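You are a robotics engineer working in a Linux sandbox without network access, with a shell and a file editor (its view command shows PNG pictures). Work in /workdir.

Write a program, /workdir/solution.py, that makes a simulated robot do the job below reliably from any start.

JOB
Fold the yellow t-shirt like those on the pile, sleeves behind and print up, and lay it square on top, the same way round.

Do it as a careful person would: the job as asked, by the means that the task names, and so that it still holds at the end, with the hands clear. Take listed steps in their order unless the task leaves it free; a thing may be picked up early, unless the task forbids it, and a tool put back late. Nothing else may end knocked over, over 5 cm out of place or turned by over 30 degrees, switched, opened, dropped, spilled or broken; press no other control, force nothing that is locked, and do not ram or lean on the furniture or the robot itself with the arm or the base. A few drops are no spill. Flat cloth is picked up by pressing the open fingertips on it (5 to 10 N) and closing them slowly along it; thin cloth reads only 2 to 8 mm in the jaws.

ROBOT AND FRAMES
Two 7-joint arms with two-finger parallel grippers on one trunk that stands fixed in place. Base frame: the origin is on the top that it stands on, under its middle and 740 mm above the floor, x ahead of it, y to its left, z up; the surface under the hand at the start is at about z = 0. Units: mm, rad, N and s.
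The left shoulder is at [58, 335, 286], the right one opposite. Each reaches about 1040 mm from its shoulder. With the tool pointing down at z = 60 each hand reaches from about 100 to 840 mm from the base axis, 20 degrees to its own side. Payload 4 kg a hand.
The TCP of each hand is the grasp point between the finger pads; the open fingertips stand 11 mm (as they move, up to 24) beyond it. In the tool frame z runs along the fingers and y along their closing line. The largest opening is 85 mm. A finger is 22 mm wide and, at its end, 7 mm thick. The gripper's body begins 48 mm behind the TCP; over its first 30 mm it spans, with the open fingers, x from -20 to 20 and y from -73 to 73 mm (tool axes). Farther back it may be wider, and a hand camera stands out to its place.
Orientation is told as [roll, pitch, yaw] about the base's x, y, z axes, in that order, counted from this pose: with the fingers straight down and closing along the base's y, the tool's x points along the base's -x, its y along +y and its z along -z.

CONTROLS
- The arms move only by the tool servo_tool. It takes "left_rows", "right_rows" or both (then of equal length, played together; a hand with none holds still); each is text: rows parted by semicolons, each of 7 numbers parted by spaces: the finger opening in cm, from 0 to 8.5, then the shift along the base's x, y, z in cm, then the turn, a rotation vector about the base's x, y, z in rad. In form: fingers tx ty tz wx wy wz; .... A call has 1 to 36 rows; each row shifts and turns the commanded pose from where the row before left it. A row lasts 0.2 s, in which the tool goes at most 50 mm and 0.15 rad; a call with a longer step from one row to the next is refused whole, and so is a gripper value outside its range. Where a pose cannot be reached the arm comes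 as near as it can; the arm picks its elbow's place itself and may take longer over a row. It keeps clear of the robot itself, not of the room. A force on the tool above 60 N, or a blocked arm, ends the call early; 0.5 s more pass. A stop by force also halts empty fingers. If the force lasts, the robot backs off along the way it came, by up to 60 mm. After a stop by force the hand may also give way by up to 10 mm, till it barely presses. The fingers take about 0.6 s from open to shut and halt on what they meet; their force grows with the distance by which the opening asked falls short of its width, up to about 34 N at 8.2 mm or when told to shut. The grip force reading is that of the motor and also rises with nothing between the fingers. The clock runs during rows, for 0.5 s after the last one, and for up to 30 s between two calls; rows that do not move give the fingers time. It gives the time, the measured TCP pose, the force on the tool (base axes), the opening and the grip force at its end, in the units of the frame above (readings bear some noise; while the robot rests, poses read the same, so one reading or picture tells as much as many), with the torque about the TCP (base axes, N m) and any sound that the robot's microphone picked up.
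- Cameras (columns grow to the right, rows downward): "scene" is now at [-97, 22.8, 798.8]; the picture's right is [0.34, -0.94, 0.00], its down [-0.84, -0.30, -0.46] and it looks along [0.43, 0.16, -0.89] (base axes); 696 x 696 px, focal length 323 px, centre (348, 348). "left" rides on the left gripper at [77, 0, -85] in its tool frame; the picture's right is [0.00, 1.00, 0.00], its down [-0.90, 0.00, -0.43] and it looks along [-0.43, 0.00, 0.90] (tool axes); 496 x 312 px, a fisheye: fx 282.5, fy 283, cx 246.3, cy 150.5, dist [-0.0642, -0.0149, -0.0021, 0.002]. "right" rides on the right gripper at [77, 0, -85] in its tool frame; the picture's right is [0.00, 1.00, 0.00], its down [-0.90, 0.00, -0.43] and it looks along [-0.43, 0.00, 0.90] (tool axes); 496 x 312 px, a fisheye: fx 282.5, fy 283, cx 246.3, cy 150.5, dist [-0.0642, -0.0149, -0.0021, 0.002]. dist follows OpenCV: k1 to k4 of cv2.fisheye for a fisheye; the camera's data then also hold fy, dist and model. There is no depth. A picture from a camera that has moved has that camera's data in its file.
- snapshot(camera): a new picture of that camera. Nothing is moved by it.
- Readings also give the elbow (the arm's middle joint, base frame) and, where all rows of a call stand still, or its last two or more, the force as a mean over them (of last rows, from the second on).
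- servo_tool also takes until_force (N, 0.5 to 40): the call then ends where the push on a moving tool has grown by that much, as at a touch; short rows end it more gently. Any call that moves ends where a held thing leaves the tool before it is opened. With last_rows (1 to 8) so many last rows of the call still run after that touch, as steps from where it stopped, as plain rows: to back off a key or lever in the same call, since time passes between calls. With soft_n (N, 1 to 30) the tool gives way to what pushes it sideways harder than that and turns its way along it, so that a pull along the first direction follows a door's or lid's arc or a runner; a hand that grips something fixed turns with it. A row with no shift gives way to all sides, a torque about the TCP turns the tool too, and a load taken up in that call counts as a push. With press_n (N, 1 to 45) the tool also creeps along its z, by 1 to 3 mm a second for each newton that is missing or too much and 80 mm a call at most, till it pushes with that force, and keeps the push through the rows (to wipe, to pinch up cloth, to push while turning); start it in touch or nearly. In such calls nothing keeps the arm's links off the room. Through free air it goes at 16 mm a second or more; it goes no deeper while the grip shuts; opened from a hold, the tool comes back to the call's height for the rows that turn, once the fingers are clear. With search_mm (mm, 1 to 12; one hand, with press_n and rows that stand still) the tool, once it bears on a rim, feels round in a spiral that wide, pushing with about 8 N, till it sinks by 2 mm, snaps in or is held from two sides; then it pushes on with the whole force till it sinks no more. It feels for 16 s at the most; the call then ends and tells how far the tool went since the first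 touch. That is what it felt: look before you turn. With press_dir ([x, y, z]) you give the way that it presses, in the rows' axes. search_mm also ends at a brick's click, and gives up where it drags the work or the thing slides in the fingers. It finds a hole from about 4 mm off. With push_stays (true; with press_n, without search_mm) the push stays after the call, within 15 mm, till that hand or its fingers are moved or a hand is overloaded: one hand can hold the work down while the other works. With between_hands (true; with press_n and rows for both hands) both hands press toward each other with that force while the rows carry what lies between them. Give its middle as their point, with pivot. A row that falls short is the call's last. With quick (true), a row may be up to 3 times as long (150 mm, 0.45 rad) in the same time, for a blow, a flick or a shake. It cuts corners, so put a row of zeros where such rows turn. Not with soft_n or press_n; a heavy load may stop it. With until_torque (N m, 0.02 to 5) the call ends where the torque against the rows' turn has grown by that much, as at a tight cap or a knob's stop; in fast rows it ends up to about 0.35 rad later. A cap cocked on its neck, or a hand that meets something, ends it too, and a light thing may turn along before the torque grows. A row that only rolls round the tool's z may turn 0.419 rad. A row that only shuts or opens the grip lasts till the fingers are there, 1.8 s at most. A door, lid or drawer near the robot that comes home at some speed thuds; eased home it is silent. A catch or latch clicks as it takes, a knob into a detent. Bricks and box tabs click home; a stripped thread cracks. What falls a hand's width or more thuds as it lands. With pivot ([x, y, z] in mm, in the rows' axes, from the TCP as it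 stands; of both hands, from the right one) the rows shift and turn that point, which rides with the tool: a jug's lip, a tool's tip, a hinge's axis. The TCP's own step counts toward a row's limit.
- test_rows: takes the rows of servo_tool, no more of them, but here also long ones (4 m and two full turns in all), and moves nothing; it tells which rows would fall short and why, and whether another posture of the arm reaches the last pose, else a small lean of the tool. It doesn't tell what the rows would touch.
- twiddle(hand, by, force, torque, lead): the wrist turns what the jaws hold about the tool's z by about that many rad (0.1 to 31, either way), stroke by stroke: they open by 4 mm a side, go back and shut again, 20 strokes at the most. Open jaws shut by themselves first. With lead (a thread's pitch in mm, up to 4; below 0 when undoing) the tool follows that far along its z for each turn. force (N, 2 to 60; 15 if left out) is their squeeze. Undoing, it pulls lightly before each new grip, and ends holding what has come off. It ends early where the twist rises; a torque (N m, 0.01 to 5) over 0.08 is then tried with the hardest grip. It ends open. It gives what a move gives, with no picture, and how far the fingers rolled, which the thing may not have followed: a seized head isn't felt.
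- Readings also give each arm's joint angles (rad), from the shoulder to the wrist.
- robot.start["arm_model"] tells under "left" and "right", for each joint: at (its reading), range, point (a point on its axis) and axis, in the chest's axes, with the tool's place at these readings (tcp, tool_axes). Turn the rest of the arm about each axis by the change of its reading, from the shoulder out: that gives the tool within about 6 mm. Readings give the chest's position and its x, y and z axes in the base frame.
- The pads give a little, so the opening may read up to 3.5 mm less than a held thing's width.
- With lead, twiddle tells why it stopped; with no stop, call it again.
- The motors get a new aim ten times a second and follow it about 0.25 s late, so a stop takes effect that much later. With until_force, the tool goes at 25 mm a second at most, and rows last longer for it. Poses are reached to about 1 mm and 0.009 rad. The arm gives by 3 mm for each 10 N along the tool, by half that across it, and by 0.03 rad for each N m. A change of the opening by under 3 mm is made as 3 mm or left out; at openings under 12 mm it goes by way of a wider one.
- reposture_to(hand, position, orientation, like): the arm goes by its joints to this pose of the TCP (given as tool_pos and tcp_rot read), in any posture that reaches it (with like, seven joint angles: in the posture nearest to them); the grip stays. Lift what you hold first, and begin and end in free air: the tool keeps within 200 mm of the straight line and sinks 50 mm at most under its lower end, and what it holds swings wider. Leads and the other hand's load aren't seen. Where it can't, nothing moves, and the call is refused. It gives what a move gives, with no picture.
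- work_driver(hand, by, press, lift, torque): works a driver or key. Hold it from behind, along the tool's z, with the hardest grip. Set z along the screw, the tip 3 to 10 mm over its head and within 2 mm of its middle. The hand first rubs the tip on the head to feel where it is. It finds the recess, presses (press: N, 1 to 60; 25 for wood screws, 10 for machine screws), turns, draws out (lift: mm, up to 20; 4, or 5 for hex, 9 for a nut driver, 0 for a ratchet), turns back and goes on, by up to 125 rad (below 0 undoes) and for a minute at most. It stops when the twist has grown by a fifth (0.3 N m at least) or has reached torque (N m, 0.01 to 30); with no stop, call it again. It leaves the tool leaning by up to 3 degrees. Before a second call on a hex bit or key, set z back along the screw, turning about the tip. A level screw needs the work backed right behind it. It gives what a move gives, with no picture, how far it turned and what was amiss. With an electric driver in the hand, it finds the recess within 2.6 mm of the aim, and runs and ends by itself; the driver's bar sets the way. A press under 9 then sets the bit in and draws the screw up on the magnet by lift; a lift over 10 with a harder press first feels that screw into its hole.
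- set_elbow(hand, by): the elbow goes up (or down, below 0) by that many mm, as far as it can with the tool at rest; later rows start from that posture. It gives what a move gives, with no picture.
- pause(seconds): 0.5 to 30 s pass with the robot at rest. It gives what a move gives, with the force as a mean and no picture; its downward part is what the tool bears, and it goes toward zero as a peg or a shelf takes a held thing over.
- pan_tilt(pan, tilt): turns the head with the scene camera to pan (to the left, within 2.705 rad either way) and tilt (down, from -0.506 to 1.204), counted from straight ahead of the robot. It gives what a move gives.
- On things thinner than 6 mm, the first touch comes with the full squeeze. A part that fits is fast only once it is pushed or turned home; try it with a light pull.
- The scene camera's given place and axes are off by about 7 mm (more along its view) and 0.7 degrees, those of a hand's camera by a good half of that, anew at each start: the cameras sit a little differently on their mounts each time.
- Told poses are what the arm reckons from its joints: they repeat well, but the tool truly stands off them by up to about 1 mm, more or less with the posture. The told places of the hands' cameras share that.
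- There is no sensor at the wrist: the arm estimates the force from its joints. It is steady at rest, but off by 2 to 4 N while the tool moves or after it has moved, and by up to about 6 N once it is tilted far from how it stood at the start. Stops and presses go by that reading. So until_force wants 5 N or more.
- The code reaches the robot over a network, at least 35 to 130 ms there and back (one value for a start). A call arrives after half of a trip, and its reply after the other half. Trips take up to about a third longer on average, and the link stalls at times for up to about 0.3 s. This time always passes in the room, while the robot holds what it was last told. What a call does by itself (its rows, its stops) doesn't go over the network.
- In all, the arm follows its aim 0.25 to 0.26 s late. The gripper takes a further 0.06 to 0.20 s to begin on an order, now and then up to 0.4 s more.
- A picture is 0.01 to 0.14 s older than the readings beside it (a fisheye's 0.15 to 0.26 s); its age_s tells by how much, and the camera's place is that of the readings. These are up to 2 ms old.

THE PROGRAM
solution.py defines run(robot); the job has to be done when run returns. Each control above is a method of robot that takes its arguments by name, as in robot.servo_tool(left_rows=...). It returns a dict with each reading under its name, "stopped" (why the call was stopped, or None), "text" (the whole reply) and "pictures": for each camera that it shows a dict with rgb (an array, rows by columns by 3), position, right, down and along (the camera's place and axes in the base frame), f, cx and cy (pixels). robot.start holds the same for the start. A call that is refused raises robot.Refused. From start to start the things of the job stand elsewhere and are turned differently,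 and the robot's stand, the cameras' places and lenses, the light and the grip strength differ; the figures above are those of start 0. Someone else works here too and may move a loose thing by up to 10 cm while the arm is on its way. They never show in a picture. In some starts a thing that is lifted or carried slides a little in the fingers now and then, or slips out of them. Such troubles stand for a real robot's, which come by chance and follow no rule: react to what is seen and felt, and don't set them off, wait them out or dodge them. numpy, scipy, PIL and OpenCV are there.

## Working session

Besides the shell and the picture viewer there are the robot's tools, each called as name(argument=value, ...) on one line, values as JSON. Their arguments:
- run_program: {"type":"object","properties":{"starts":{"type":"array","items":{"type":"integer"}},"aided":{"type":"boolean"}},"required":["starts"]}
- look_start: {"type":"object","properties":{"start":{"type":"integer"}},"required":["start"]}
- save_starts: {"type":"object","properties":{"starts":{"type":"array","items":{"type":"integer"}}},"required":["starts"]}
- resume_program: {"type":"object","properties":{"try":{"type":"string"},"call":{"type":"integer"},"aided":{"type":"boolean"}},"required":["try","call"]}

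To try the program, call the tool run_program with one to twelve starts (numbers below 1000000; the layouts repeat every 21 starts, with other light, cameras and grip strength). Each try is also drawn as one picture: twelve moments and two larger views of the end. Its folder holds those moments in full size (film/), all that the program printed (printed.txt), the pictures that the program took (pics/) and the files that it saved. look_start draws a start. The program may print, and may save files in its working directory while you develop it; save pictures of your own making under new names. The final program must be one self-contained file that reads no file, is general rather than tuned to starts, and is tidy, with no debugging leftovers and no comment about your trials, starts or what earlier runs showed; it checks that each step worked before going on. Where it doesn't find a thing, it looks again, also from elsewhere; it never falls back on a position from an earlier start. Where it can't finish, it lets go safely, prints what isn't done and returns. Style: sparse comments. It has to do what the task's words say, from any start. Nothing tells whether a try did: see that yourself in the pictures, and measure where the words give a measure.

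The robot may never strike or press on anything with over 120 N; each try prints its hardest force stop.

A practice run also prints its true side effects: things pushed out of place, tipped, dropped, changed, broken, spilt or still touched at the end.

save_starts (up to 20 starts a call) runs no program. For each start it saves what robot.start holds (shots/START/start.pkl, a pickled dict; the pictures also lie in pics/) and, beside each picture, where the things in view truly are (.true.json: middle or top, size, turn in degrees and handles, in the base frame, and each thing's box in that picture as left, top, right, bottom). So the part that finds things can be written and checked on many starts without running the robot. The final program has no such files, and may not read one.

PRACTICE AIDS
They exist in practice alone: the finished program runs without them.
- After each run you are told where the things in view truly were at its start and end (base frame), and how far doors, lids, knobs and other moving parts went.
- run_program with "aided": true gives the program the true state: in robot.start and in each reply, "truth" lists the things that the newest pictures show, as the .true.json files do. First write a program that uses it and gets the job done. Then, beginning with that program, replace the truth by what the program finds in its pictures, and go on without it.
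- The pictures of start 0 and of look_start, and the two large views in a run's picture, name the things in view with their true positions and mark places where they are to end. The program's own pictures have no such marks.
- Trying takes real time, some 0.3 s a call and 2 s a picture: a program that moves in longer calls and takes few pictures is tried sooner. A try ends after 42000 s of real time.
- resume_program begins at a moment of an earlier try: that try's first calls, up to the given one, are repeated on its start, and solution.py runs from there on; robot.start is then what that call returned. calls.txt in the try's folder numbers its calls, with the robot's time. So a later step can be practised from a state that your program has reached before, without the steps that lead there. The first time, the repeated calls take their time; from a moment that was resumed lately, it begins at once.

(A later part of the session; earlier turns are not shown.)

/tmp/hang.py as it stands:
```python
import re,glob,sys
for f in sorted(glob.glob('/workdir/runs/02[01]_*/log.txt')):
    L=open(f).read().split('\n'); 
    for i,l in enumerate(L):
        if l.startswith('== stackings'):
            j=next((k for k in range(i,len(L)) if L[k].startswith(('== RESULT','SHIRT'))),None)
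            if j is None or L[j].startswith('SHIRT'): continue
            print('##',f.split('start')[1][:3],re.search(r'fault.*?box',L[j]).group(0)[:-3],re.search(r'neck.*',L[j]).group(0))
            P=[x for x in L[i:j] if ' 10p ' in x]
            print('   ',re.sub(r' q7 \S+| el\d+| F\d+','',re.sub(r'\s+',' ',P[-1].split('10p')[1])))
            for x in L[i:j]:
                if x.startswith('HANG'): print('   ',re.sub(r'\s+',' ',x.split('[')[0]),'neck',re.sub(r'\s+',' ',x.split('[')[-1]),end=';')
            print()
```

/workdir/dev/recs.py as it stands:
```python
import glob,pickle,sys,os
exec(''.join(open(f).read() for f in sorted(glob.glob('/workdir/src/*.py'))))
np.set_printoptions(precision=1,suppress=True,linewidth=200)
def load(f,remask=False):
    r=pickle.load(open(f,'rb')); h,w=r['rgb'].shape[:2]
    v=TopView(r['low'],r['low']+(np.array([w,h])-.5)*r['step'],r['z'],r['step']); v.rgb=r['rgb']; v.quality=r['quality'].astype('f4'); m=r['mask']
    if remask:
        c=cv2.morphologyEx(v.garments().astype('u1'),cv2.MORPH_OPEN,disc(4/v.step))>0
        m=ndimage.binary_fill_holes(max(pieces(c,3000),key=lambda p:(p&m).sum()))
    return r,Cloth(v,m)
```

```bash
cd /workdir && cat dev/ends.py; python3 dev/ends.py 1.3 4 runs/026_start252/13_end.pkl runs/026_start255/11_end.pkl runs/026_start256/11_end.pkl runs/026_start261/15_end.pkl runs/026_start274/09_end.pkl runs/026_start278/13_end.pkl runs/026_start283/11_end.pkl runs/026_start290/09_end.pkl; python3 dev/hang.py 026; python3 dev/grips.py 026
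```

```text
exec(open('/workdir/dev/recs.py').read())
ims=[]; sc=float(sys.argv[1])
for f in sys.argv[3:]:
    r,c=load(f); v=c.view; pile=Frame(*r['frame']); t=r['truth']; q=r['pile']
    U,V=np.meshgrid(np.arange(-140,140,1/sc),np.arange(185,-115,-1/sc)); P=v.pixel(pile.world(np.stack([U,V],-1))).astype('f4')
    im=cv2.remap(r['rgb'][...,::-1].copy(),P[...,0],P[...,1],cv2.INTER_CUBIC); px=lambda p:((pile.local(np.array(p,float)[...,:2])-(-140,185))*(sc,-sc)).round().astype('i4')
    cv2.polylines(im,[px(c.rim)],True,(0,0,255),1)
    if t and q:
        F=Frame(q['centre'][:2],np.radians(q['yaw']+90)); cv2.polylines(im,[px(F.world([(-94.5,-114.5),(94.5,-114.5),(94.5,114.5),(-94.5,114.5)]))],True,(255,255,255),1)
        for k,p in enumerate(t['own_corners']+[t['neck']]+t['corners']): cv2.circle(im,tuple(px(p).tolist()),3,([(0,0,255)]*2+[(255,255,0)]*2+[(255,255,255)]+[(0,0,0)]*4)[k],-1)
    cv2.putText(im,f.split('start')[1][:-8],(3,14),0,.5,(255,255,255),1); ims.append(im)
cols=int(sys.argv[2])
while len(ims)%cols: ims.append(ims[0]*0)
cv2.imwrite('/workdir/v/a.png',np.vstack([np.hstack(ims[i:i+cols]) for i in range(0,len(ims),cols)]))
026 252    103    16    12    14     7   191   212     4   105    -6   173     2   165  -118    11    13     4    44     1
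026 255    124    -3   -14   -21   -41   169   171    -9    93   -18   194   -16   160  -107   -14     3     1    42    -0
026 256    106    -3   -16   -13   -29   172   180   -18   100   -15   176    -4   155  -104     5    11    -2    35     2
026 261    109   -20    -6   -14   -28   184   189     4   108    19   166     3   158  -101    -8   -16    -4    32     0
026 274    125    -9    -5    -9    -5   160   171    -3    83     7   180    -1   164  -113     0   -12    -3    41    -1
026 278    121   -21    -8   -19   -23   168   178   -15    95   -18   183    12   163  -106    11    31     3    39    -0
026 283    109   -10    -7   -11   -19   178   187     2   107     0   170     2   165   -99   -10    -4    -2    33    -0
026 290    107    -2    -5   -13    -4   171   183    -7    87   -12   145    -1   156  -118    -5     7    -0    38     0
           bar  shut  hang  over   end   vsh  vend    nu    nv  topc  topw  botc  botw  botv botdv topdv  offu  offv  offa
mean     113.0  -6.5  -6.1 -10.8 -17.8 174.1 183.9  -5.2  97.2  -5.3 173.4  -0.5 160.8 -108.2  -1.2   4.1  -0.2  38.1   0.0
sd         8.3  11.0   7.9  10.1  14.9   9.2  12.3   7.9   8.7  12.4  13.4   7.3   3.8   6.9   8.9  14.1   2.8   4.3   0.8
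026_start252 angle 0.3
    l | at [57. 18.] z 8 skew 0.04 lean [-0.3  0.1] w 7.5 | at [-56.  17.] z 54 skew 0.02 lean [0. 0.] w 7.2
    r | at [-45.  23.] z 9 skew -0.31 lean [0.2 0.1] w 8.1 | at [47. 20.] z 59 skew -0.35 lean [-0.5 -0.1] w 7.2
026_start255 angle 2.1
    l | at [49. 19.] z 10 skew -0.32 lean [-0.4 -0. ] w 9.0 | at [-47.  35.] z 63 skew -0.36 lean [-0.6 -0.8] w 5.8
    r | at [-75.  26.] z 6 skew -0.02 lean [0.1 0.1] w 6.1 | at [78. 17.] z 55 skew -0.08 lean [-0.3  0.2] w 5.1
026_start261 angle 0.1
    r | at [48. 28.] z 9 skew -0.06 lean [-0.2  0.2] w 8.0 | at [-52.  31.] z 56 skew -0.02 lean [ 0.1 -0.6] w 6.5
    l | at [-60.  20.] z 8 skew -0.06 lean [0.1 0.1] w 7.6 | at [57. 17.] z 57 skew -0.02 lean [-0.3  0.1] w 6.8
026_start274 angle -0.7
    r | at [59. 31.] z 6 skew -0.07 lean [-0.2  0.1] w 8.4 | at [-62.  27.] z 54 skew -0.01 lean [-0.1  0. ] w 8.1
    l | at [-66.  25.] z 8 skew -0.01 lean [0.2 0.1] w 7.6 | at [66. 24.] z 57 skew 0.06 lean [-0.3  0.1] w 7.6
026_start278 angle -7.4
    l | at [58. 35.] z 11 skew -0.12 lean [-0.6  0.1] w 8.0 | at [-62.  32.] z 55 skew 0.15 lean [0.1 0. ] w 7.6
    r | at [-63.  23.] z 9 skew -0.08 lean [-0.3  0.1] w 8.4 | at [55. 16.] z 58 skew 0.11 lean [-0.3 -0. ] w 7.6
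026_start283 angle 0.3
    r | at [49. 30.] z 8 skew -0.01 lean [-0.3  0.2] w 7.2 | at [-52.  28.] z 56 skew 0.05 lean [-0.  -0.5] w 6.5
    l | at [-60.  26.] z 8 skew -0.07 lean [0.1 0.1] w 7.2 | at [57. 19.] z 59 skew -0.01 lean [-0.5 -0.1] w 6.5
026_start290 angle -1.8
    l | at [47. 23.] z 9 skew 0.07 lean [-0.3  0.2] w 7.2 | at [-51.  32.] z 55 skew -0.01 lean [0.1 0. ] w 6.8
    r | at [-60.  27.] z 8 skew 0.05 lean [0.2 0.1] w 7.2 | at [59. 30.] z 59 skew 0.06 lean [-0.4 -0.1] w 6.4
```

View /workdir/v/a.png

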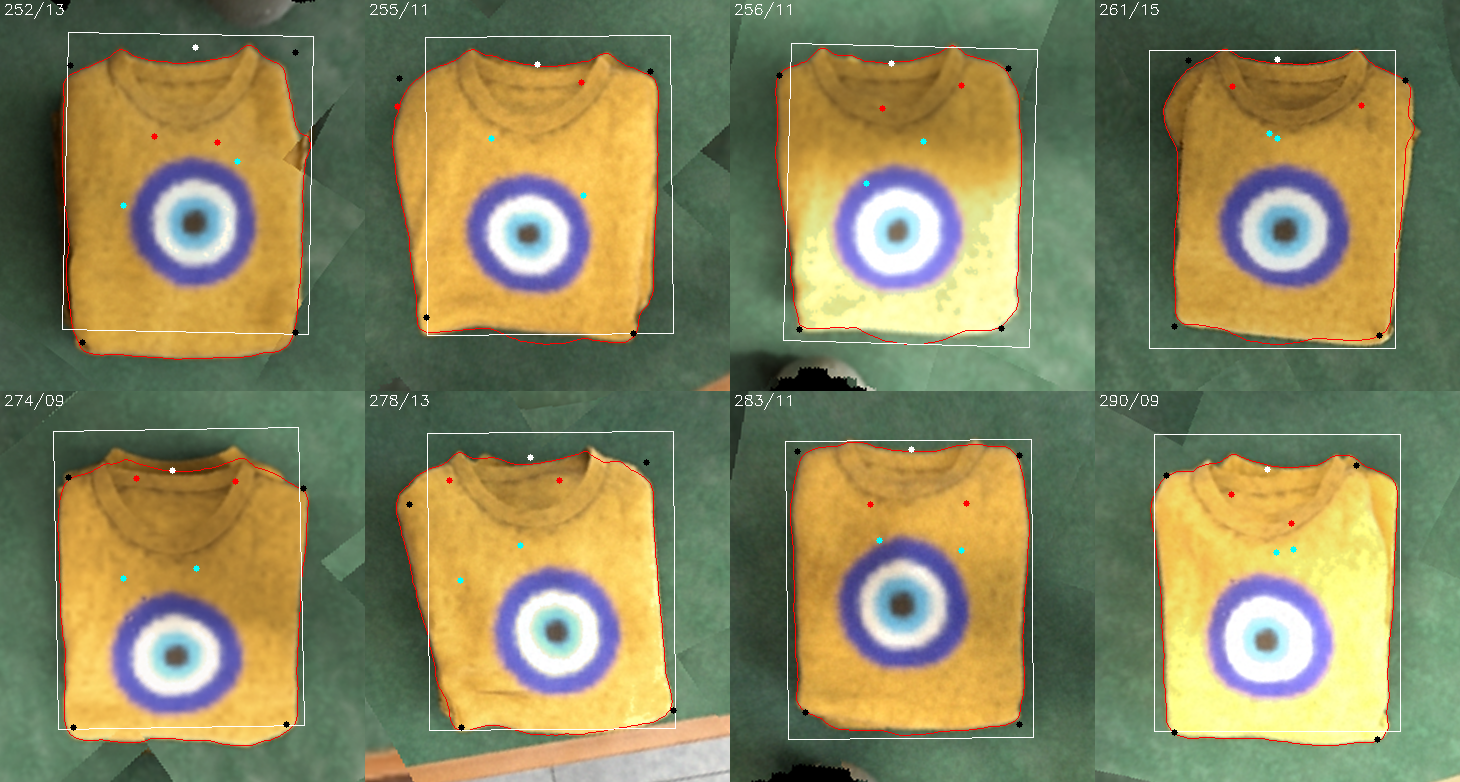

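```bash
cd /workdir && cat dev/stages.py dev/show.py; ls runs/026_start258 | head -40; python3 dev/show.py 0.36 5 runs/026_start258/0[2-9]*.pkl runs/026_start258/1*.pkl
```

```text
# stages.py RUN start:first ... -> v/a.png: flat, F1, strip, packet (rows) turned collar up
import sys,pickle,cv2,numpy as np,glob
run=sys.argv[1]; rows=[]; sc=float(sys.argv[2])
for a in sys.argv[3:]:
    s,k=a.split(':'); k=int(k); ims=[]
    for j in range(4):
        f=glob.glob(f'/workdir/runs/{run}_start{s}/{k+j:02d}_shirt.pkl')
        w=(500,380,260,260)[j]
        if not f: ims.append(np.zeros((int(480*sc),int(w*sc),3),'u1')); continue
        r=pickle.load(open(f[0],'rb')); t=r['truth']
        if j==0:
            h=np.array(t['own_corners'])[:2,:2].mean(0); n=np.array(t['neck'][:2]); v=(n-h)/np.linalg.norm(n-h); u=np.array([-v[1],v[0]])
        u0=(-250,-130,-130,-130)[j]
        U,V=np.meshgrid(u0+np.arange(int(w*sc))/sc,460-np.arange(int(480*sc))/sc)
        P=((h+U[...,None]*u+V[...,None]*v-r['low'])/r['step']).astype('f4'); im=cv2.remap(r['rgb'][...,::-1].copy(),P[...,0],P[...,1],cv2.INTER_CUBIC)
        px=lambda p:(int((np.dot(np.array(p[:2])-h,u)-u0)*sc),int((460-np.dot(np.array(p[:2])-h,v))*sc))
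        for i,p in enumerate(t['own_corners']+[t['neck']]): cv2.circle(im,px(p),3,[(0,0,255),(0,0,255),(255,255,0),(255,255,0),(255,255,255)][i],1)
        for hd,at,out,end in r['marks']: cv2.line(im,px(at),px(at+out*38),(0,255,0) if hd=='left' else (255,0,255),2)
        cv2.putText(im,f'{s}/{k+j}',(3,14),0,.45,(255,255,255),1); ims.append(im)
    rows.append(np.hstack(ims))
if len(rows)%2: rows.append(rows[0]*0)
cv2.imwrite('/workdir/v/a.png',np.vstack([np.hstack(rows[i:i+2]) for i in range(0,len(rows),2)]) if sc<.7 else np.vstack(rows))
# show.py scale cols files... -> v/a.png (x up, y left); truth: red=hem corners, cyan=sleeve tips, white=neck; grips green(left)/magenta(right)
import sys,pickle,cv2,numpy as np
sc=float(sys.argv[1]);cols=int(sys.argv[2]);ims=[]
for f in sys.argv[3:]:
    r=pickle.load(open(f,'rb'));im=np.zeros((560,560,3),'u1');a=r['rgb'][:,:,::-1];im[:a.shape[0],:a.shape[1]]=a
    px=lambda p:tuple(int(v) for v in np.round((np.array(p[:2])-r['low'])/r['step']))
    t=r['truth']
    if t and 'end' not in f:
        for k,p in enumerate(t['own_corners']+[t['neck']]): cv2.circle(im,px(p),5,[(0,0,255),(0,0,255),(255,255,0),(255,255,0),(255,255,255)][k],2)
    for h,at,out,end in r['marks']: cv2.line(im,px(at),px(at+out*38),(0,255,0) if h=='left' else (255,0,255),3)
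    if 'frame' in r:
        o,an=r['frame'];v=np.array([np.cos(an),np.sin(an)]);u=np.array([-v[1],v[0]])
        cv2.polylines(im,[np.array([px(o+u*a+v*b) for a,b in((-92,-74),(92,-74),(92,146),(-92,146))])],True,(255,255,255),1)
    im=np.ascontiguousarray(im.transpose(1,0,2)[::-1,::-1])
    if sc<0: im=np.ascontiguousarray(im[130:430,130:430])
    im=cv2.resize(im,None,fx=abs(sc),fy=abs(sc),interpolation=cv2.INTER_AREA if abs(sc)<1 else cv2.INTER_CUBIC)
    cv2.putText(im,f.split('start')[1][:-4].replace('_shirt',''),(3,14),0,.5,(255,255,255),1);ims.append(im)
while len(ims)%cols: ims.append(ims[0]*0)
cv2.imwrite('/workdir/v/a.png',np.vstack([np.hstack(ims[i:i+cols]) for i in range(0,len(ims),cols)]))
01_pile.pkl
02_shirt.pkl
03_shirt.pkl
04_shirt.pkl
05_shirt.pkl
06_shirt.pkl
07_shirt.pkl
08_shirt.pkl
09_shirt.pkl
10_shirt.pkl
11_shirt.pkl
12_shirt.pkl
13_shirt.pkl
14_shirt.pkl
calls.txt
film
film.png
log.txt
no01.pk
no02.pk
no03.pk
no04.pk
no05.pk
no06.pk
pics
printed.txt
solution.py
```

View /workdir/v/a.png

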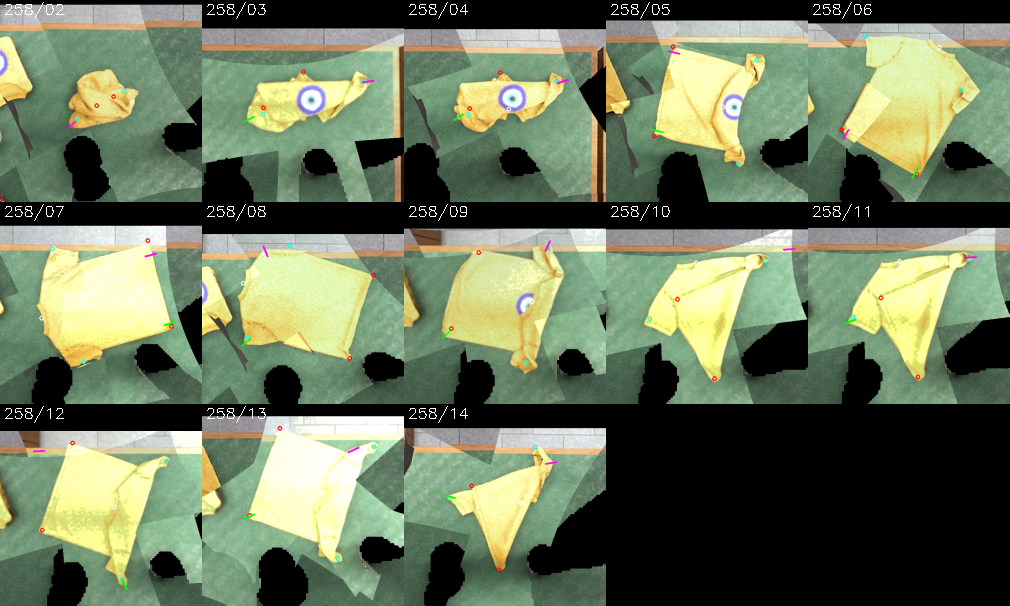

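```bash
cd /workdir && cat src/c_arms.py
```

```text
# ---------------------------------------------------------------- moving the arms

# A path is an array of poses with two more columns: how firmly the jaws are to stay level, and the stage.
FIRM, STAGE = 7, 8
APPROACH, DOWN, PINCH, CARRY, RELEASE, RETURN = range(6)
LEANS = grid(np.arange(-1.25, 1.3, 0.125), np.arange(-1.25, 1.3, 0.125))
LEANS = LEANS[norm(LEANS) < 1.26]
LEAN_STEPS = np.float32(norm(LEANS[:, None] - LEANS) ** 2)
UNSAFE = 1e5


def node(p, stage, firm=0.0):
    return np.r_[p[:7], firm, stage]


def halved(run):
    """A run of things with the middles between them put in."""
    twice = np.repeat(run, 2, axis=0)
    return (twice[1:] + twice[:-1]) / 2


def refined(paths):
    """The paths of the hands with nodes put in between, the same number for each."""
    counts = np.max([np.ceil(norm(np.diff(p[:, :3], axis=0)) / 94) for p in paths.values()], 0)
    stages = next(iter(paths.values()))[1:, STAGE]
    free = (stages == APPROACH) | (stages == RETURN)
    counts = np.maximum(counts, np.where(free, 4, 1)).astype(int)
    result = {}
    for hand, path in paths.items():
        nodes, base = [path[:1]], SHOULDER[hand][:2]
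        for a, b, count, skirt in zip(path, path[1:], counts, free):
            leg = np.linspace(a, b, count + 1)[1:]
            leg[:, STAGE] = b[STAGE]
            leg[:-1, FIRM] = min(a[FIRM], b[FIRM])
            if skirt:
                least = min(270, norm(a[:2] - base), norm(b[:2] - base))
                out = leg[:, :2] - base
                leg[:, :2] = base + unit(out) * np.maximum(norm(out), least)[:, None]
            nodes.append(leg)
        result[hand] = np.vstack(nodes)
    return result


class Track:
    """One hand's path, with what each lean of the tool would cost at each node."""

    def __init__(self, room, hand, path, extra=0.0, sway=np.zeros((1, 1, 3))):
        self.room, self.hand, self.path, self.extra = room, hand, path, extra
        self.poses = np.repeat(path[:, None, :7], len(LEANS), 1).astype(np.float32)
        # In a pinch both fingertips have to bear, so the tool leans only about the jaws' closing line.
        closing = perp(way(path[:, None, 3])) * np.isin(path[:, STAGE], (DOWN, PINCH))[:, None, None]
        tipped = dot(LEANS - path[:, None, 4:6], closing)
        self.poses[..., 4:6] = LEANS - closing * tipped[..., None]
        self.balls = (arm_balls(hand, self.poses) + sway[:, None]).astype(np.float32)
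        self.cost = self.node_costs(self.poses, self.balls) + over(np.abs(tipped) - 0.09, 0.05)
        for end in (0, -1):
            self.cost[end] = np.where(np.arange(len(LEANS)) == norm(LEANS - path[end, 4:6]).argmin(), 0, 1e4)
        self.bound = self.rating(self.cost.min(1))

    def node_costs(self, poses, balls):
        off = poses[..., 4:6] - self.path[:, None, 4:6]
        tipped = dot(off, perp(way(self.path[:, None, 3])))
        leaning = 1.5 * norm(off) ** 2 + self.path[:, FIRM, None] * (tipped ** 2 + 0.3 * norm(off) ** 2)
        return self.room.pose_cost(self.hand, poses, balls) + leaning

    def rating(self, costs):
        return self.extra + costs.max() + 0.1 * costs.sum()

    def solve(self, others=None):
        """The cheapest smooth run of leans clear of the other arm's balls, as (path, balls, cost)."""
        cost = self.cost
        if others is not None:
            clash = clash_cost(self.balls, others[:, None].astype(np.float32))
            cost = cost + np.vstack([0 * clash[:1], clash[1:]])
        steps = norm(np.diff(self.path[:, :3], axis=0))
        total, came_from = cost[0], []
        for step, here in zip(steps, cost[1:]):
            through = np.float32(total - total.min()) + LEAN_STEPS * np.float32(900 / (step + 4))
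            came_from.append(through.argmin(1))
            total = through[np.arange(len(LEANS)), came_from[-1]] + here
        picks = [total.argmin()]
        for back in came_from[::-1]:
            picks.append(back[picks[-1]])
        index = np.arange(len(cost)), np.array(picks[::-1])
        path = self.path.copy()
        path[1:-1, 4:6] = self.poses[index][1:-1, 4:6]
        path[1:-1, :3] += self.allowance(path)[1:-1]
        return path, self.balls[index], self.rating(cost[index])

    @staticmethod
    def allowance(path):
        """Shifts for a leaning hand: it pinches with its lower corners, and hooks the edge that it leans over."""
        x, y, _ = tool_axes(path)
        stage = path[:, STAGE]
        corner = np.clip(30 * x[stage == DOWN, 2].sum(), -9, 9)
        shifts = corner * x * ~np.isin(stage, (APPROACH, RETURN))[:, None]
        aloft = (stage == CARRY) & (np.roll(stage, -1) == CARRY)
        shifts[~aloft, 2] = (10 * np.abs(x[:, 2]) + (path[:, 6] / 2 + 4) * np.abs(y[:, 2]))[~aloft]
        ending = ~aloft & np.isin(stage, (CARRY, RELEASE))
        if ending.any():
            out = unit(path[ending][-1, :2] - path[ending][0, :2])
            shifts[ending, :2] -= out * 30 * max(dot(path[ending][:-1, 4:6], out).mean(), 0)
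        return shifts

    def judge(self, path, balls, others, strain):
        """The cost of a solved path with the arm as it will really stand."""
        costs = self.node_costs(path[:, None], balls[:, None])[:, 0] + clash_cost(balls, others) + strain
        intrusion = self.room.intrusion(balls)
        gaps = clearance(halved(balls), halved(np.broadcast_to(others, balls.shape)))
        unsafe = intrusion[1:].max() > max(10, intrusion[0]) or gaps[1:].min() < min(-8, gaps[0] - 3)
        return self.rating(costs[1:]) + UNSAFE * unsafe


class Arms:
    def __init__(self, robot):
        self.robot, self.reading = robot, robot.start
        self.opening = {hand: min(self.reading[hand + "_width"], 85.0) for hand in HANDS}
        self.room = self.home = None
        self.mount, self.chains = {}, {}
        for hand in HANDS:
            self.chains[hand] = Chain(robot.start["arm_model"][hand], robot.start["chest position"])
            camera, p = robot.start["pictures"][hand], self.pose(hand)
            axes = np.array(tool_axes(p))
            self.mount[hand] = dict(camera, position=axes @ (camera["position"] - p[:3]),
                                    **{name: axes @ camera[name] for name in ("right", "down", "along")})

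    def pose(self, hand):
        turn = Rotation.from_euler("xyz", self.reading[hand + "_tcp_rot"])
        z = turn.apply(-UP)
        lean = unit(z[:2]) * np.arccos(np.clip(-z[2], -1, 1))
        tip = np.array(self.reading[hand + "_tool_pos"]) + TIP * z
        yaw = heading((Rotation.from_rotvec([-lean[1], lean[0], 0]) * turn).apply([-1, 0, 0]))
        wound = azimuth(hand, tip) + self.joints(hand)[6] * SENSE[hand]
        return pose(tip, tip[2], wound + wrap(yaw - wound), self.opening[hand], lean)

    def joints(self, hand):
        return np.array(self.reading[hand + "_joint angles"], float)

    def balls(self, hand):
        p = self.pose(hand)
        return arm_balls(hand, p, self.reading[hand + "_elbow"] - arm_balls(hand, p)[ELBOW])

    def holds(self, hand, least=0.8):
        return self.opening[hand] < 20 and self.reading[hand + "_width"] > least

    def touching(self):
        pushed = any(norm(np.array(self.reading[hand + "_wrist_force"])) > 18 for hand in HANDS)
        return "a hand touches something" if pushed else None

    def picture(self, name, reply=None):
        """A camera's picture, with the parts of the robot that may hide things in it."""
        camera = (reply or self.robot.snapshot(camera=name))["pictures"][name]
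        parts = [MAST]
        for hand in HANDS:
            chain = np.vstack([np.c_[self.balls(hand), BALL_RADII], (*SHOULDER[hand][:2], 20, 45)])
            if hand != name:
                p = self.pose(hand)
                _, y, z = tool_axes(p)
                parts.append([(*(p[:3] - back * z + side * y), 24) for back in (25, 60) for side in (-48, 48)])
            parts.append(along_line(chain[ELBOW if hand == name else 0:], 35))
        return dict(camera, rgb=balanced(camera["rgb"]), robot=np.vstack(parts))

    def rows(self, paths, step, turn, paced=True):
        """Rows of servo_tool that lead from the present poses through the paths, at a pace the joints can keep."""
        def between(poses):
            x, y, z = tool_axes(poses)
            turns = Rotation.from_matrix(np.stack([x, y, z], -1))
            return np.c_[poses[1:, 6] / 10, np.diff(poses[:, :3] - TIP * z, axis=0) / 10,
                         (turns[1:] * turns[:-1].inv()).as_rotvec()]

        paths = {hand: np.vstack([self.pose(hand), path[:, :7]]) for hand, path in paths.items()}
        needs = [self.chains[hand].course(self.joints(hand), path)[2][1:] if paced else np.abs(np.diff(path[:, 3])) / 2
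                 for hand, path in paths.items()]
        rows = {hand: [] for hand in paths}
        for i, count in enumerate(1 + np.max(needs, 0).astype(int)):
            while True:
                legs = {hand: between(np.linspace(path[i], path[i + 1], count + 1)) for hand, path in paths.items()}
                if all(norm(leg[:, 1:4]).max() * 10 <= step and norm(leg[:, 4:]).max() <= turn
                       for leg in legs.values()):
                    break
                count += 1
            for hand, leg in legs.items():
                leg[:, 0] = paths[hand][i + 1, 6] / 10
                rows[hand].extend(leg)
        return rows

    @staticmethod
    def as_text(rows):
        return {hand + "_rows": "; ".join(" ".join(f"{v:.4f}" for v in row) for row in hand_rows)
                for hand, hand_rows in rows.items()}

    def play(self, rows, **options):
        """Returns why the arms stopped early, or None."""
        for first in range(0, len(next(iter(rows.values()))), 36):
            part = {hand: hand_rows[first:first + 36] for hand, hand_rows in rows.items()}
            self.reading = self.robot.servo_tool(**self.as_text(part), **options)
            if self.reading["stopped"]:
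                for hand in rows:
                    if f"{hand} hand" in self.reading["stopped"] and "something outside" in self.reading["stopped"]:
                        self.room.widen_margin(self.balls(hand))
                return self.reading["stopped"]
            self.opening.update({hand: hand_rows[-1][0] * 10 for hand, hand_rows in part.items()})
        return None

    def follow(self, paths, quick=False, slack=10.0, pace=1.0):
        """Moves through the paths; returns why the hands did not arrive, or None."""
        for _ in range(2):
            stopped = (self.play(self.rows(paths, 125, 0.42), quick=True) if quick
                       else self.play(self.rows(paths, 48 * pace, 0.145 * pace)))
            if stopped:
                return stopped
            if all(norm(self.pose(hand)[:3] - path[-1, :3]) < slack for hand, path in paths.items()):
                return None
            paths, quick = self.still_ahead(paths), False
        return "a hand fell short"

    def still_ahead(self, paths):
        gaps = sum(norm(path[:, :3] - self.pose(hand)[:3]) for hand, path in paths.items())
        first = min(gaps.argmin() + 1, len(gaps) - 1)
        return {hand: path[first:] for hand, path in paths.items()}

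    def in_reach(self, paths):
        paths = {hand: path[path[:, STAGE] < RETURN][1:] for hand, path in paths.items()}
        count = len(next(iter(paths.values())))
        keep = np.unique(np.linspace(0, count - 1, min(count, 33)).round().astype(int))
        rows = self.rows({hand: path[keep] for hand, path in paths.items()}, 1000, 3, False)
        try:
            return "fall short" not in self.robot.test_rows(**self.as_text(rows))["text"]
        except self.robot.Refused:
            return True

    def fitted(self, tracks):
        """The leans of the tracks fitted to each other, as (cost, paths)."""
        if len(tracks) == 1:
            (hand, track), = tracks.items()
            path, _, cost = track.solve(self.balls(OTHER[hand])[None])
            return cost, {hand: path}
        balls = {hand: track.solve()[1] for hand, track in tracks.items()}
        # The first pass yields only half of the way, so that both hands share the dodging.
        balls["left"] = (balls["left"] + tracks["left"].solve(balls["right"])[1]) / 2
        paths, costs = {}, {}
        for hand in ("right", "left", "right"):
            paths[hand], balls[hand], costs[hand] = tracks[hand].solve(balls[OTHER[hand]])
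        return sum(costs.values()), paths

    def joined(self, tracks, bearable):
        """The best paths for the tracks, as (cost, paths), allowing for how the elbows will sway on them."""
        plans = []
        for _ in range(3):
            hoped, paths = self.fitted(tracks)
            balls, sway, strain = {hand: self.balls(hand) for hand in HANDS}, {}, {}
            for hand, path in paths.items():
                elbows, strain[hand], _ = self.chains[hand].course(self.joints(hand), path)
                balls[hand] = arm_balls(hand, path, elbows - arm_balls(hand, path)[:, ELBOW])
                sway[hand] = balls[hand] - arm_balls(hand, np.c_[tracks[hand].path[:, :3], path[:, 3:]])
            cost = sum(tracks[hand].judge(path, balls[hand], balls[OTHER[hand]], strain[hand])
                       for hand, path in paths.items())
            plans.append((cost, paths))
            if cost < hoped + 4 or hoped > bearable + 10:
                break
            tracks = {hand: Track(self.room, hand, track.path, track.extra, sway[hand]) for hand, track in tracks.items()}
        return min(plans, key=lambda plan: plan[0])

    def move(self, goals, bearable=UNSAFE):
        """A move through free air; returns why the hands did not arrive, or None."""
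        paths = refined({hand: np.array([node(self.pose(hand), APPROACH), node(goal, APPROACH)])
                         for hand, goal in goals.items()})
        cost, paths = self.joined({hand: Track(self.room, hand, path) for hand, path in paths.items()}, bearable)
        if cost >= bearable:
            return "the way is not clear"
        return self.follow({hand: path[1:] for hand, path in paths.items()}, quick=True)

    def straighten(self, hand):
        """Brings a swayed elbow back over the line from the shoulder to the wrist."""
        p, joints = self.pose(hand), self.joints(hand)
        balls = arm_balls(hand, p)
        if abs(joints[2]) < 0.3 or self.room.intrusion(balls) > 0:
            return
        out = azimuth(hand, balls[WRIST])
        tilt = np.arcsin(dot(balls[ELBOW, :2] - SHOULDER[hand][:2], way(out)) / UPPER_ARM)
        like = [SENSE[hand] * out, tilt, 0, joints[3], 0, joints[5], SENSE[hand] * (p[3] - out)]
        with contextlib.suppress(self.robot.Refused):
            self.reading = self.robot.reposture_to(hand=hand, position=list(self.reading[hand + "_tool_pos"]),
                                                   orientation=list(self.reading[hand + "_tcp_rot"]),
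                                                   like=[float(angle) for angle in like])

    def settle_in(self, room):
        """Chooses for each hand a place to wait, as far out to its own side as the room allows."""
        self.room, self.home = room, {}
        for hand in HANDS:
            angles = np.arange(-1.4, 1.45, 0.1)
            poses = np.array([pose(SHOULDER[hand][:2] + 390 * way(a), 200, a, 85) for a in angles])
            balls = arm_balls(hand, poses)
            cost = room.pose_cost(hand, poses, balls) + over(room.intrusion(balls) + 40, 15)
            self.home[hand] = poses[np.argmin(cost + np.abs(angles + 0.7 * SENSE[hand]))]

    def go_home(self):
        low = {hand: self.pose(hand)[None] + np.eye(7)[2] * 90 for hand in HANDS if self.pose(hand)[2] < 80}
        if low:
            self.follow(low)
        for hands in (HANDS, HANDS[:1], HANDS[1:], HANDS[:1]):
            away = {hand: self.home[hand] for hand in hands if norm(self.pose(hand)[:4] - self.home[hand][:4]) > 12}
            if away:
                self.move(away)
            for hand in hands:
                self.straighten(hand)

    def open_up(self):
        shut = [hand for hand in HANDS if self.opening[hand] < 20]
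        if shut:
            self.play({hand: [[4, 0, 0, 0, 0, 0, 0]] * 4 for hand in shut})

    def let_go(self):
        """Sets down what the hands hold, well within the table, and takes them clear."""
        holding = [hand for hand in HANDS if self.holds(hand)]
        if holding:
            middle, xy = np.mean([self.pose(hand)[:2] for hand in holding], 0), self.room.map.xy
            place = xy.reshape(-1, 2)[np.argmin(self.room.heap_cost + (norm(xy - middle) / 200) ** 2)]
            if len(holding) == 1:
                self.move({OTHER[holding[0]]: self.home[OTHER[holding[0]]]})
            held = {hand: self.pose(hand) for hand in holding}
            for share, z in ((0.2, 420), (1, 420), (1, 90)):
                self.move({hand: pose(p[:2] + share * (place - middle), z, p[3], 0, p[4:6]) for hand, p in held.items()})
        self.open_up()
        self.go_home()


class Grip:
    """A pinch across the cloth's edge: one finger on the cloth, the other outside it and lower by the tilt.

    Strictness is the cost of a skew, and bulk what the jaws should read at least.
    """

    def __init__(self, edge, out, depth=28.0, z=0.0, strictness=2.0, tilt=0.0, bulk=1.85):
        self.out, self.z, self.strictness, self.tilt, self.bulk = unit(out), z, strictness, tilt, bulk
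        self.at, self.opening = edge - self.out * depth, depth + 11


def errand_tracks(arms, errand):
    """For each hand of {hand: (grip, route)} the best ways to turn its jaws; a route's yaws count from the pinch."""
    paths = {}
    for hand, (grip, route) in errand.items():
        over_it = pose(grip.at + grip.out * grip.opening / 2, grip.z + 90, 0, grip.opening)
        on_it = pose(over_it, grip.z + 7, 0, grip.opening)
        paths[hand] = np.array([node(arms.pose(hand), APPROACH), node(over_it, APPROACH, 5), node(on_it, DOWN, grip.strictness),
                                node(pose(grip.at, grip.z + 4, 0, 0), PINCH, grip.strictness), *route,
                                node(arms.home[hand], RETURN)])
    paths, tracks = refined(paths), {}
    for hand, path in paths.items():
        grip, stage = errand[hand][0], path[:, STAGE]
        reached, leaving = np.argmax(stage == DOWN) - 1, np.argmax(stage == RETURN) - 1
        tracks[hand] = []
        for skew, half_turns in itertools.product((0, -0.35, 0.35, -0.75, 0.75, -1.15, 1.15, -1.57, 1.57), range(-2, 3)):
            extra = grip.strictness * (abs(skew) + skew ** 2)
            if len(tracks[hand]) == 4 and extra > tracks[hand][2].bound:
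                break
            turned = path.copy()
            turned[reached:leaving + 1, 3] += heading(perp(grip.out)) + half_turns * np.pi + skew
            turned[:reached + 1, 3] = np.linspace(path[0, 3], turned[reached, 3], reached + 1)
            turned[leaving:, 3] = np.linspace(turned[leaving, 3], path[-1, 3], len(path) - leaving)
            wound = np.abs(turned[:, 3] - azimuth(hand, turned)).max()
            if wound < 3.0:
                out = way(heading(grip.out) + skew)
                turned[reached:reached + 2, :2] = grip.at + out * grip.opening / 2
                turned[reached:reached + 3, 4:6] = -out * grip.tilt
                tracks[hand].append(Track(arms.room, hand, turned, extra + 0.05 * wound))
                tracks[hand] = sorted(tracks[hand], key=lambda track: track.bound)[:4]
    return tracks


Plan = collections.namedtuple("Plan", "cost paths errand")


def choose_plan(arms, errands, good=12.0, bearable=150.0):
    """The plan for the best of (cost, errand) that the robot says it can follow, or None."""
    plans = []
    for extra, errand in errands:
        tracks, best = errand_tracks(arms, errand), bearable
        for picked in sorted(itertools.product(*tracks.values()), key=lambda p: sum(t.bound for t in p))[:8]:
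            if sum(track.bound for track in picked) < best:
                plan = Plan(*arms.joined(dict(zip(tracks, picked)), best), errand)
                if plan.cost < good:
                    if arms.in_reach(plan.paths):
                        return plan
                elif plan.cost < bearable:
                    plans.append((extra + plan.cost, plan))
                    best = min(best, plan.cost + 5)
    return next((plan for _, plan in sorted(plans, key=lambda pair: pair[0])[:14] if arms.in_reach(plan.paths)), None)


def pinch(arms, grips, open_at, shut_at):
    """Presses the open fingers down and shuts them, the inner one staying in place.

    A hand that gets too little tries again, wider and deeper in the cloth; returns each hand's shift.
    """
    inward = {hand: unit(shut_at[hand][:2] - open_at[hand][:2]) for hand in grips}
    hands, shifts = list(grips), {}
    for wider in (0, 12, 24):
        again, rows = {}, {}
        for hand in hands:
            opening, shifts[hand] = grips[hand].opening + wider, inward[hand] * 0.65 * wider
            deeper = open_at[hand][:7] + np.r_[inward[hand] * 0.15 * wider, np.zeros(5)]
            again[hand] = np.array([arms.pose(hand) + np.eye(7)[2] * 8, deeper + np.eye(7)[2] * 25, deeper])
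            again[hand][:, 6] = 25, opening, opening
            rows[hand] = [[opening / 10, 0, 0, 0, 0, 0, 0]] * 4
            rows[hand] += [[opening / 60 * left, *inward[hand] * opening / 120, 0, 0, 0, 0] for left in range(5, -1, -1)]
        if wider:
            arms.follow(again, slack=14)
        trouble = arms.play(rows, press_n=10, press_dir=[0, 0, -1])
        hands = [hand for hand in hands if not arms.holds(hand, grips[hand].bulk)]
        if trouble or not hands:
            break
    if trouble or not all(arms.holds(hand, 0.7 * grip.bulk) for hand, grip in grips.items()):
        arms.open_up()
        raise Miss(trouble or "the pinch came up empty")
    return shifts


def carry_out(arms, plan, pace):
    """Pinches the cloth, takes it along the plan's paths and lets go of it."""
    def part(stage):
        return {hand: path[1:][path[1:, STAGE] == stage] for hand, path in plan.paths.items()}

    trouble = arms.follow(part(APPROACH), quick=True) or arms.touching() or arms.follow(part(DOWN), slack=14)
    if trouble:
        raise Miss(trouble)
    shifts = pinch(arms, {hand: grip for hand, (grip, _) in plan.errand.items()},
                   *({hand: path[-1] for hand, path in part(stage).items()} for stage in (DOWN, PINCH)))
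    carry, leave = part(CARRY), part(RELEASE)
    for hand, shift in shifts.items():
        back = unit(carry[hand][-1, :2] - leave[hand][-1, :2]) * norm(shift)
        carry[hand][:, :2] += np.linspace(shift, back, len(carry[hand]))
        leave[hand][:, :2] += back
    # Cloth that comes to hang is let settle, and checked, before it is carried off and before it is laid.
    heights = next(iter(carry.values()))[:, 2]
    hanging = np.flatnonzero(heights > max(heights.max() - 16, 220)) + 1
    for leg in np.split(np.arange(len(heights)), sorted({*hanging[:1], *hanging[-1:]})):
        trouble = arms.follow({hand: path[leg] for hand, path in carry.items()}, pace=pace)
        if trouble or not all(arms.holds(hand) for hand in carry):
            raise Setback(trouble or "the cloth slipped out")
    trouble = arms.follow(leave, slack=25)
    if trouble:
        arms.open_up()
    else:
        arms.follow(part(RETURN), quick=True)
    arms.go_home()


# ---------------------------------------------------------------- routes

def release(xy, z, turn, out, lean=(0.0, 0.0), stroke=36.0, firm=3.0):
    """Opens the jaws and strokes the pinched edge down flat on the way out."""
    return [node(pose(xy + out * 6, z + 2, turn, 24, lean), RELEASE, firm),
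            node(pose(xy + out * 12, z + 3, turn, 24, lean), RELEASE, firm),
            node(pose(xy + out * stroke, z + 10, turn, 24, lean), RELEASE, firm / 3),
            node(pose(xy + out * stroke, z + 90, turn, 24), RELEASE)]


def fold_route(grip, end, z):
    """Takes a pinched edge over in an arc."""
    middle, half = (grip.at + end) / 2, (grip.at - end) / 2
    route = [node(pose(middle + half * np.cos(a), 4 + 0.8 * norm(half) * np.sin(a) + (z - 4) * a / np.pi, 0,
                       0, unit(half) * 0.25 * a / np.pi), CARRY, grip.strictness / 2)
             for a in np.linspace(0, np.pi, 7)[1:]]
    return route + release(end, z, 0, -unit(half), unit(half) * 0.25)


def haul_errand(grips, sides, lift_over, target, length, floor=0.0, drag=45.0, stroke=36.0, firm=0.0, turn=0.0):
    """Lifts the cloth till it hangs, and draws it out so that it trails from the target along its v."""
    start = np.mean([grip.at for grip in grips.values()], 0)
    if len(grips) == 2:
        bar = grips["left"].at - grips["right"].at
        turn = wrap(heading(target.u * sides["left"]) - np.pi / 2) - wrap(heading(bar) - np.pi / 2)
    base = max(grip.z for grip in grips.values())
    top, touch = length + max(floor + 35, base + 20, 45), target(0, length + drag)
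    steps = [(start + (lift_over - start) * 0.2, base + 0.3 * length, 0), (lift_over, top, 0)]
    count = 1 + int(abs(turn) / 0.45)
    steps += [(lift_over + (touch - lift_over) * k / count, top, turn * k / count) for k in range(1, count + 1)]
    steps += [(touch - target.v * 12, floor + length - 12, turn), (target(0, 40), floor + 32, turn),
              (target.origin, floor + 10, turn)]
    errand = {}
    for hand, grip in grips.items():
        arm = grip.at - start
        route = [node(pose(centre + norm(arm) * way(heading(arm) + angle), z, angle), CARRY, firm)
                 for centre, z, angle in steps]
        route[-1][FIRM] += 3
        errand[hand] = grip, route + release(route[-1][:2], floor + 8, turn, -target.v, stroke=stroke, firm=firm + 3)
    return errand
```

```bash
cd /workdir && cat dev/masks.py dev/recs.py; sed -n '/^def balanced/,/^class Chain/p' src/a_geom.py | head -230; python3 dev/masks.py 0.62 4 runs/026_start258/0[35-9]*.pkl runs/026_start258/1[0234]*.pkl
```

```text
# masks.py scale cols pkls -> v/a.png with mask outline
import sys,pickle,cv2,numpy as np
sc=float(sys.argv[1]);cols=int(sys.argv[2]);ims=[]
for f in sys.argv[3:]:
    r=pickle.load(open(f,'rb'));im=np.zeros((560,560,3),'u1');a=r['rgb'][:,:,::-1];im[:a.shape[0],:a.shape[1]]=a
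    cv2.drawContours(im,cv2.findContours(r['mask'].astype('u1'),0,1)[0],-1,(0,0,255),1)
    px=lambda p:tuple(int(v) for v in np.round((np.array(p[:2])-r['low'])/r['step']))
    for h,at,out,end in r['marks']: cv2.line(im,px(at),px(at+out*38),(0,255,0) if h=='left' else (255,0,255),2); cv2.circle(im,px(end),3,(0,255,0) if h=='left' else (255,0,255),1)
    im=np.ascontiguousarray(im.transpose(1,0,2)[::-1,::-1])[60:500,60:500]
    im=cv2.resize(im,None,fx=sc,fy=sc,interpolation=cv2.INTER_AREA if sc<1 else cv2.INTER_CUBIC)
    cv2.putText(im,f.split('start')[1][:-4].replace('_shirt',''),(3,14),0,.5,(255,255,255),1);ims.append(im)
while len(ims)%cols: ims.append(ims[0]*0)
cv2.imwrite('/workdir/v/a.png',np.vstack([np.hstack(ims[i:i+cols]) for i in range(0,len(ims),cols)]))
import glob,pickle,sys,os
exec(''.join(open(f).read() for f in sorted(glob.glob('/workdir/src/*.py'))))
np.set_printoptions(precision=1,suppress=True,linewidth=200)
def load(f,remask=False):
    r=pickle.load(open(f,'rb')); h,w=r['rgb'].shape[:2]
    v=TopView(r['low'],r['low']+(np.array([w,h])-.5)*r['step'],r['z'],r['step']); v.rgb=r['rgb']; v.quality=r['quality'].astype('f4'); m=r['mask']
    if remask:
        c=cv2.morphologyEx(v.garments().astype('u1'),cv2.MORPH_OPEN,disc(4/v.step))>0
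        m=ndimage.binary_fill_holes(max(pieces(c,3000),key=lambda p:(p&m).sum()))
    return r,Cloth(v,m)
def balanced(rgb):
    """The picture with its colour cast taken out, going by the felt."""
    red, green = chroma(rgb[::4, ::4])
    felt = (red < -0.12) & (green > 0) & (rgb[::4, ::4, 1] > 50)
    if felt.mean() < 0.03:
        return rgb
    gains = np.exp([FELT[0] - np.median(red[felt]), 0, np.median(green[felt]) - FELT[1]])
    return np.where(overexposed(rgb)[..., None], rgb, rgb * gains / gains.max()).astype(np.uint8)


def disc(radius):
    return cv2.getStructuringElement(cv2.MORPH_ELLIPSE, (2 * int(radius) + 1,) * 2)


def opened(mask, radius):
    return cv2.morphologyEx(mask.astype(np.uint8), cv2.MORPH_OPEN, disc(radius)) > 0


def closed(mask, radius):
    return cv2.morphologyEx(mask.astype(np.uint8), cv2.MORPH_CLOSE, disc(radius)) > 0


def pieces(mask, least):
    """The connected parts of a mask that have at least so many pixels, largest first."""
    _, labels, stats, _ = cv2.connectedComponentsWithStats(mask.astype(np.uint8))
    areas = stats[1:, cv2.CC_STAT_AREA]
    return [labels == i + 1 for i in np.argsort(-areas) if areas[i] >= least]


class TopView:
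    """A level plane as seen from straight above, pieced together from pictures."""

    def __init__(self, low, high, z, step):
        self.low, self.z, self.step = np.asarray(low, float), z, step
        xy = np.meshgrid(np.arange(low[0], high[0], step), np.arange(low[1], high[1], step))
        self.xy = np.stack(xy, -1).astype(np.float32)
        self.rgb = np.zeros(self.xy.shape[:2] + (3,), np.uint8)
        self.quality = np.zeros(self.xy.shape[:2], np.float32)
        self.bare, self.on_felt, self.behind_pile = np.zeros((3, *self.xy.shape[:2]), bool)

    def add(self, camera, weight=1.0):
        points = lifted(self.xy, self.z)
        column, row = (a.astype(np.float32) for a in project(camera, points))
        skip = max(int(8 / self.step), 1)
        clear = cv2.resize(unhidden(camera, points[::skip, ::skip]).astype(np.uint8), self.quality.shape[::-1])
        quality = weight * sharpness(camera, points) * in_sight(camera, column, row) * clear
        better = quality > self.quality * 1.5
        rgb = cv2.remap(camera["rgb"], column, row, cv2.INTER_CUBIC)
        self.rgb[better], self.quality[better] = rgb[better], quality[better]
        self.bare |= (quality > 0.2) & (chroma(cv2.blur(rgb, (3, 3)))[0] < FELT[0] / 2)
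        return better

    def pixel(self, xy):
        return (np.asarray(xy, float) - self.low) / self.step

    def read(self, image, xy):
        where = self.pixel(xy)
        return ndimage.map_coordinates(image, [where[..., 1], where[..., 0]], np.float32, order=1, mode="nearest")

    def polygon(self, xy):
        mask = np.zeros(self.quality.shape, np.uint8)
        return cv2.fillPoly(mask, [np.round(self.pixel(xy)).astype(np.int32)], 1) > 0

    def grown(self, mask, by):
        return self.distance(mask) <= by

    def distance(self, mask):
        """Signed distance from a mask, below zero inside it."""
        inside = mask.astype(np.uint8)
        pixels = cv2.distanceTransform(1 - inside, cv2.DIST_L2, 5) - cv2.distanceTransform(inside, cv2.DIST_L2, 5)
        return self.step * np.clip(pixels, -1e4, 1e4)

    def colours(self):
        return chroma(cv2.GaussianBlur(self.rgb, (0, 0), max(0.6, 1.2 / self.step)))

    def yellow(self):
        red, green = self.colours()
        plain = (red > -0.07) & (green > 0.39) & (green - 1.3 * red > 0.28) & (self.rgb[..., 0] > 45)
        pale = ((self.rgb[..., 1] > 150) & (red > -0.17) & (green > 0.18)
                & (green + 1.25 * red > 0.1) & (green - 2 * red > 0.2))
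        glaring = pale | self.on_felt & overexposed(self.rgb) & (green > 0.06)
        return plain | opened(plain | glaring, 7 / self.step)

    def blue(self):
        red, green = self.colours()
        return (green < -0.25) & (np.abs(red - 0.05) < 0.4) & (self.rgb[..., 2] > 60)

    def seams(self):
        """Thin dark lines on the cloth."""
        light = np.log(self.rgb.sum(-1, np.float32) + 10)
        ridges = cv2.GaussianBlur(light, (0, 0), 3.75 / self.step) - cv2.GaussianBlur(light, (0, 0), 1.25 / self.step)
        return np.clip(ridges, -0.03, 0.03) * (self.distance(self.yellow()) < -2)

    def hull(self, points):
        return self.polygon(cv2.convexHull(np.float32(points))[:, 0])

    def garments(self):
        """Yellow cloth together with its prints."""
        cloth = self.yellow()
        near = self.grown(cloth, 9)
        for ring in pieces(self.blue(), 120 / self.step ** 2):
            if near[ring].mean() > 0.15:
                cloth |= self.grown(self.hull(self.xy[ring]), 2)
        return closed(cloth, 2.6 / self.step)

    def footprint(self, place):
        """The garments at this place, less their flanks, which some picture shows to be felt."""
        solid = opened(self.garments() & ~self.bare, 3 / self.step)
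        near = norm(self.xy - place) < 80
        return ndimage.binary_fill_holes(sum((part for part in pieces(solid, 500) if part[near].any()), near))
```

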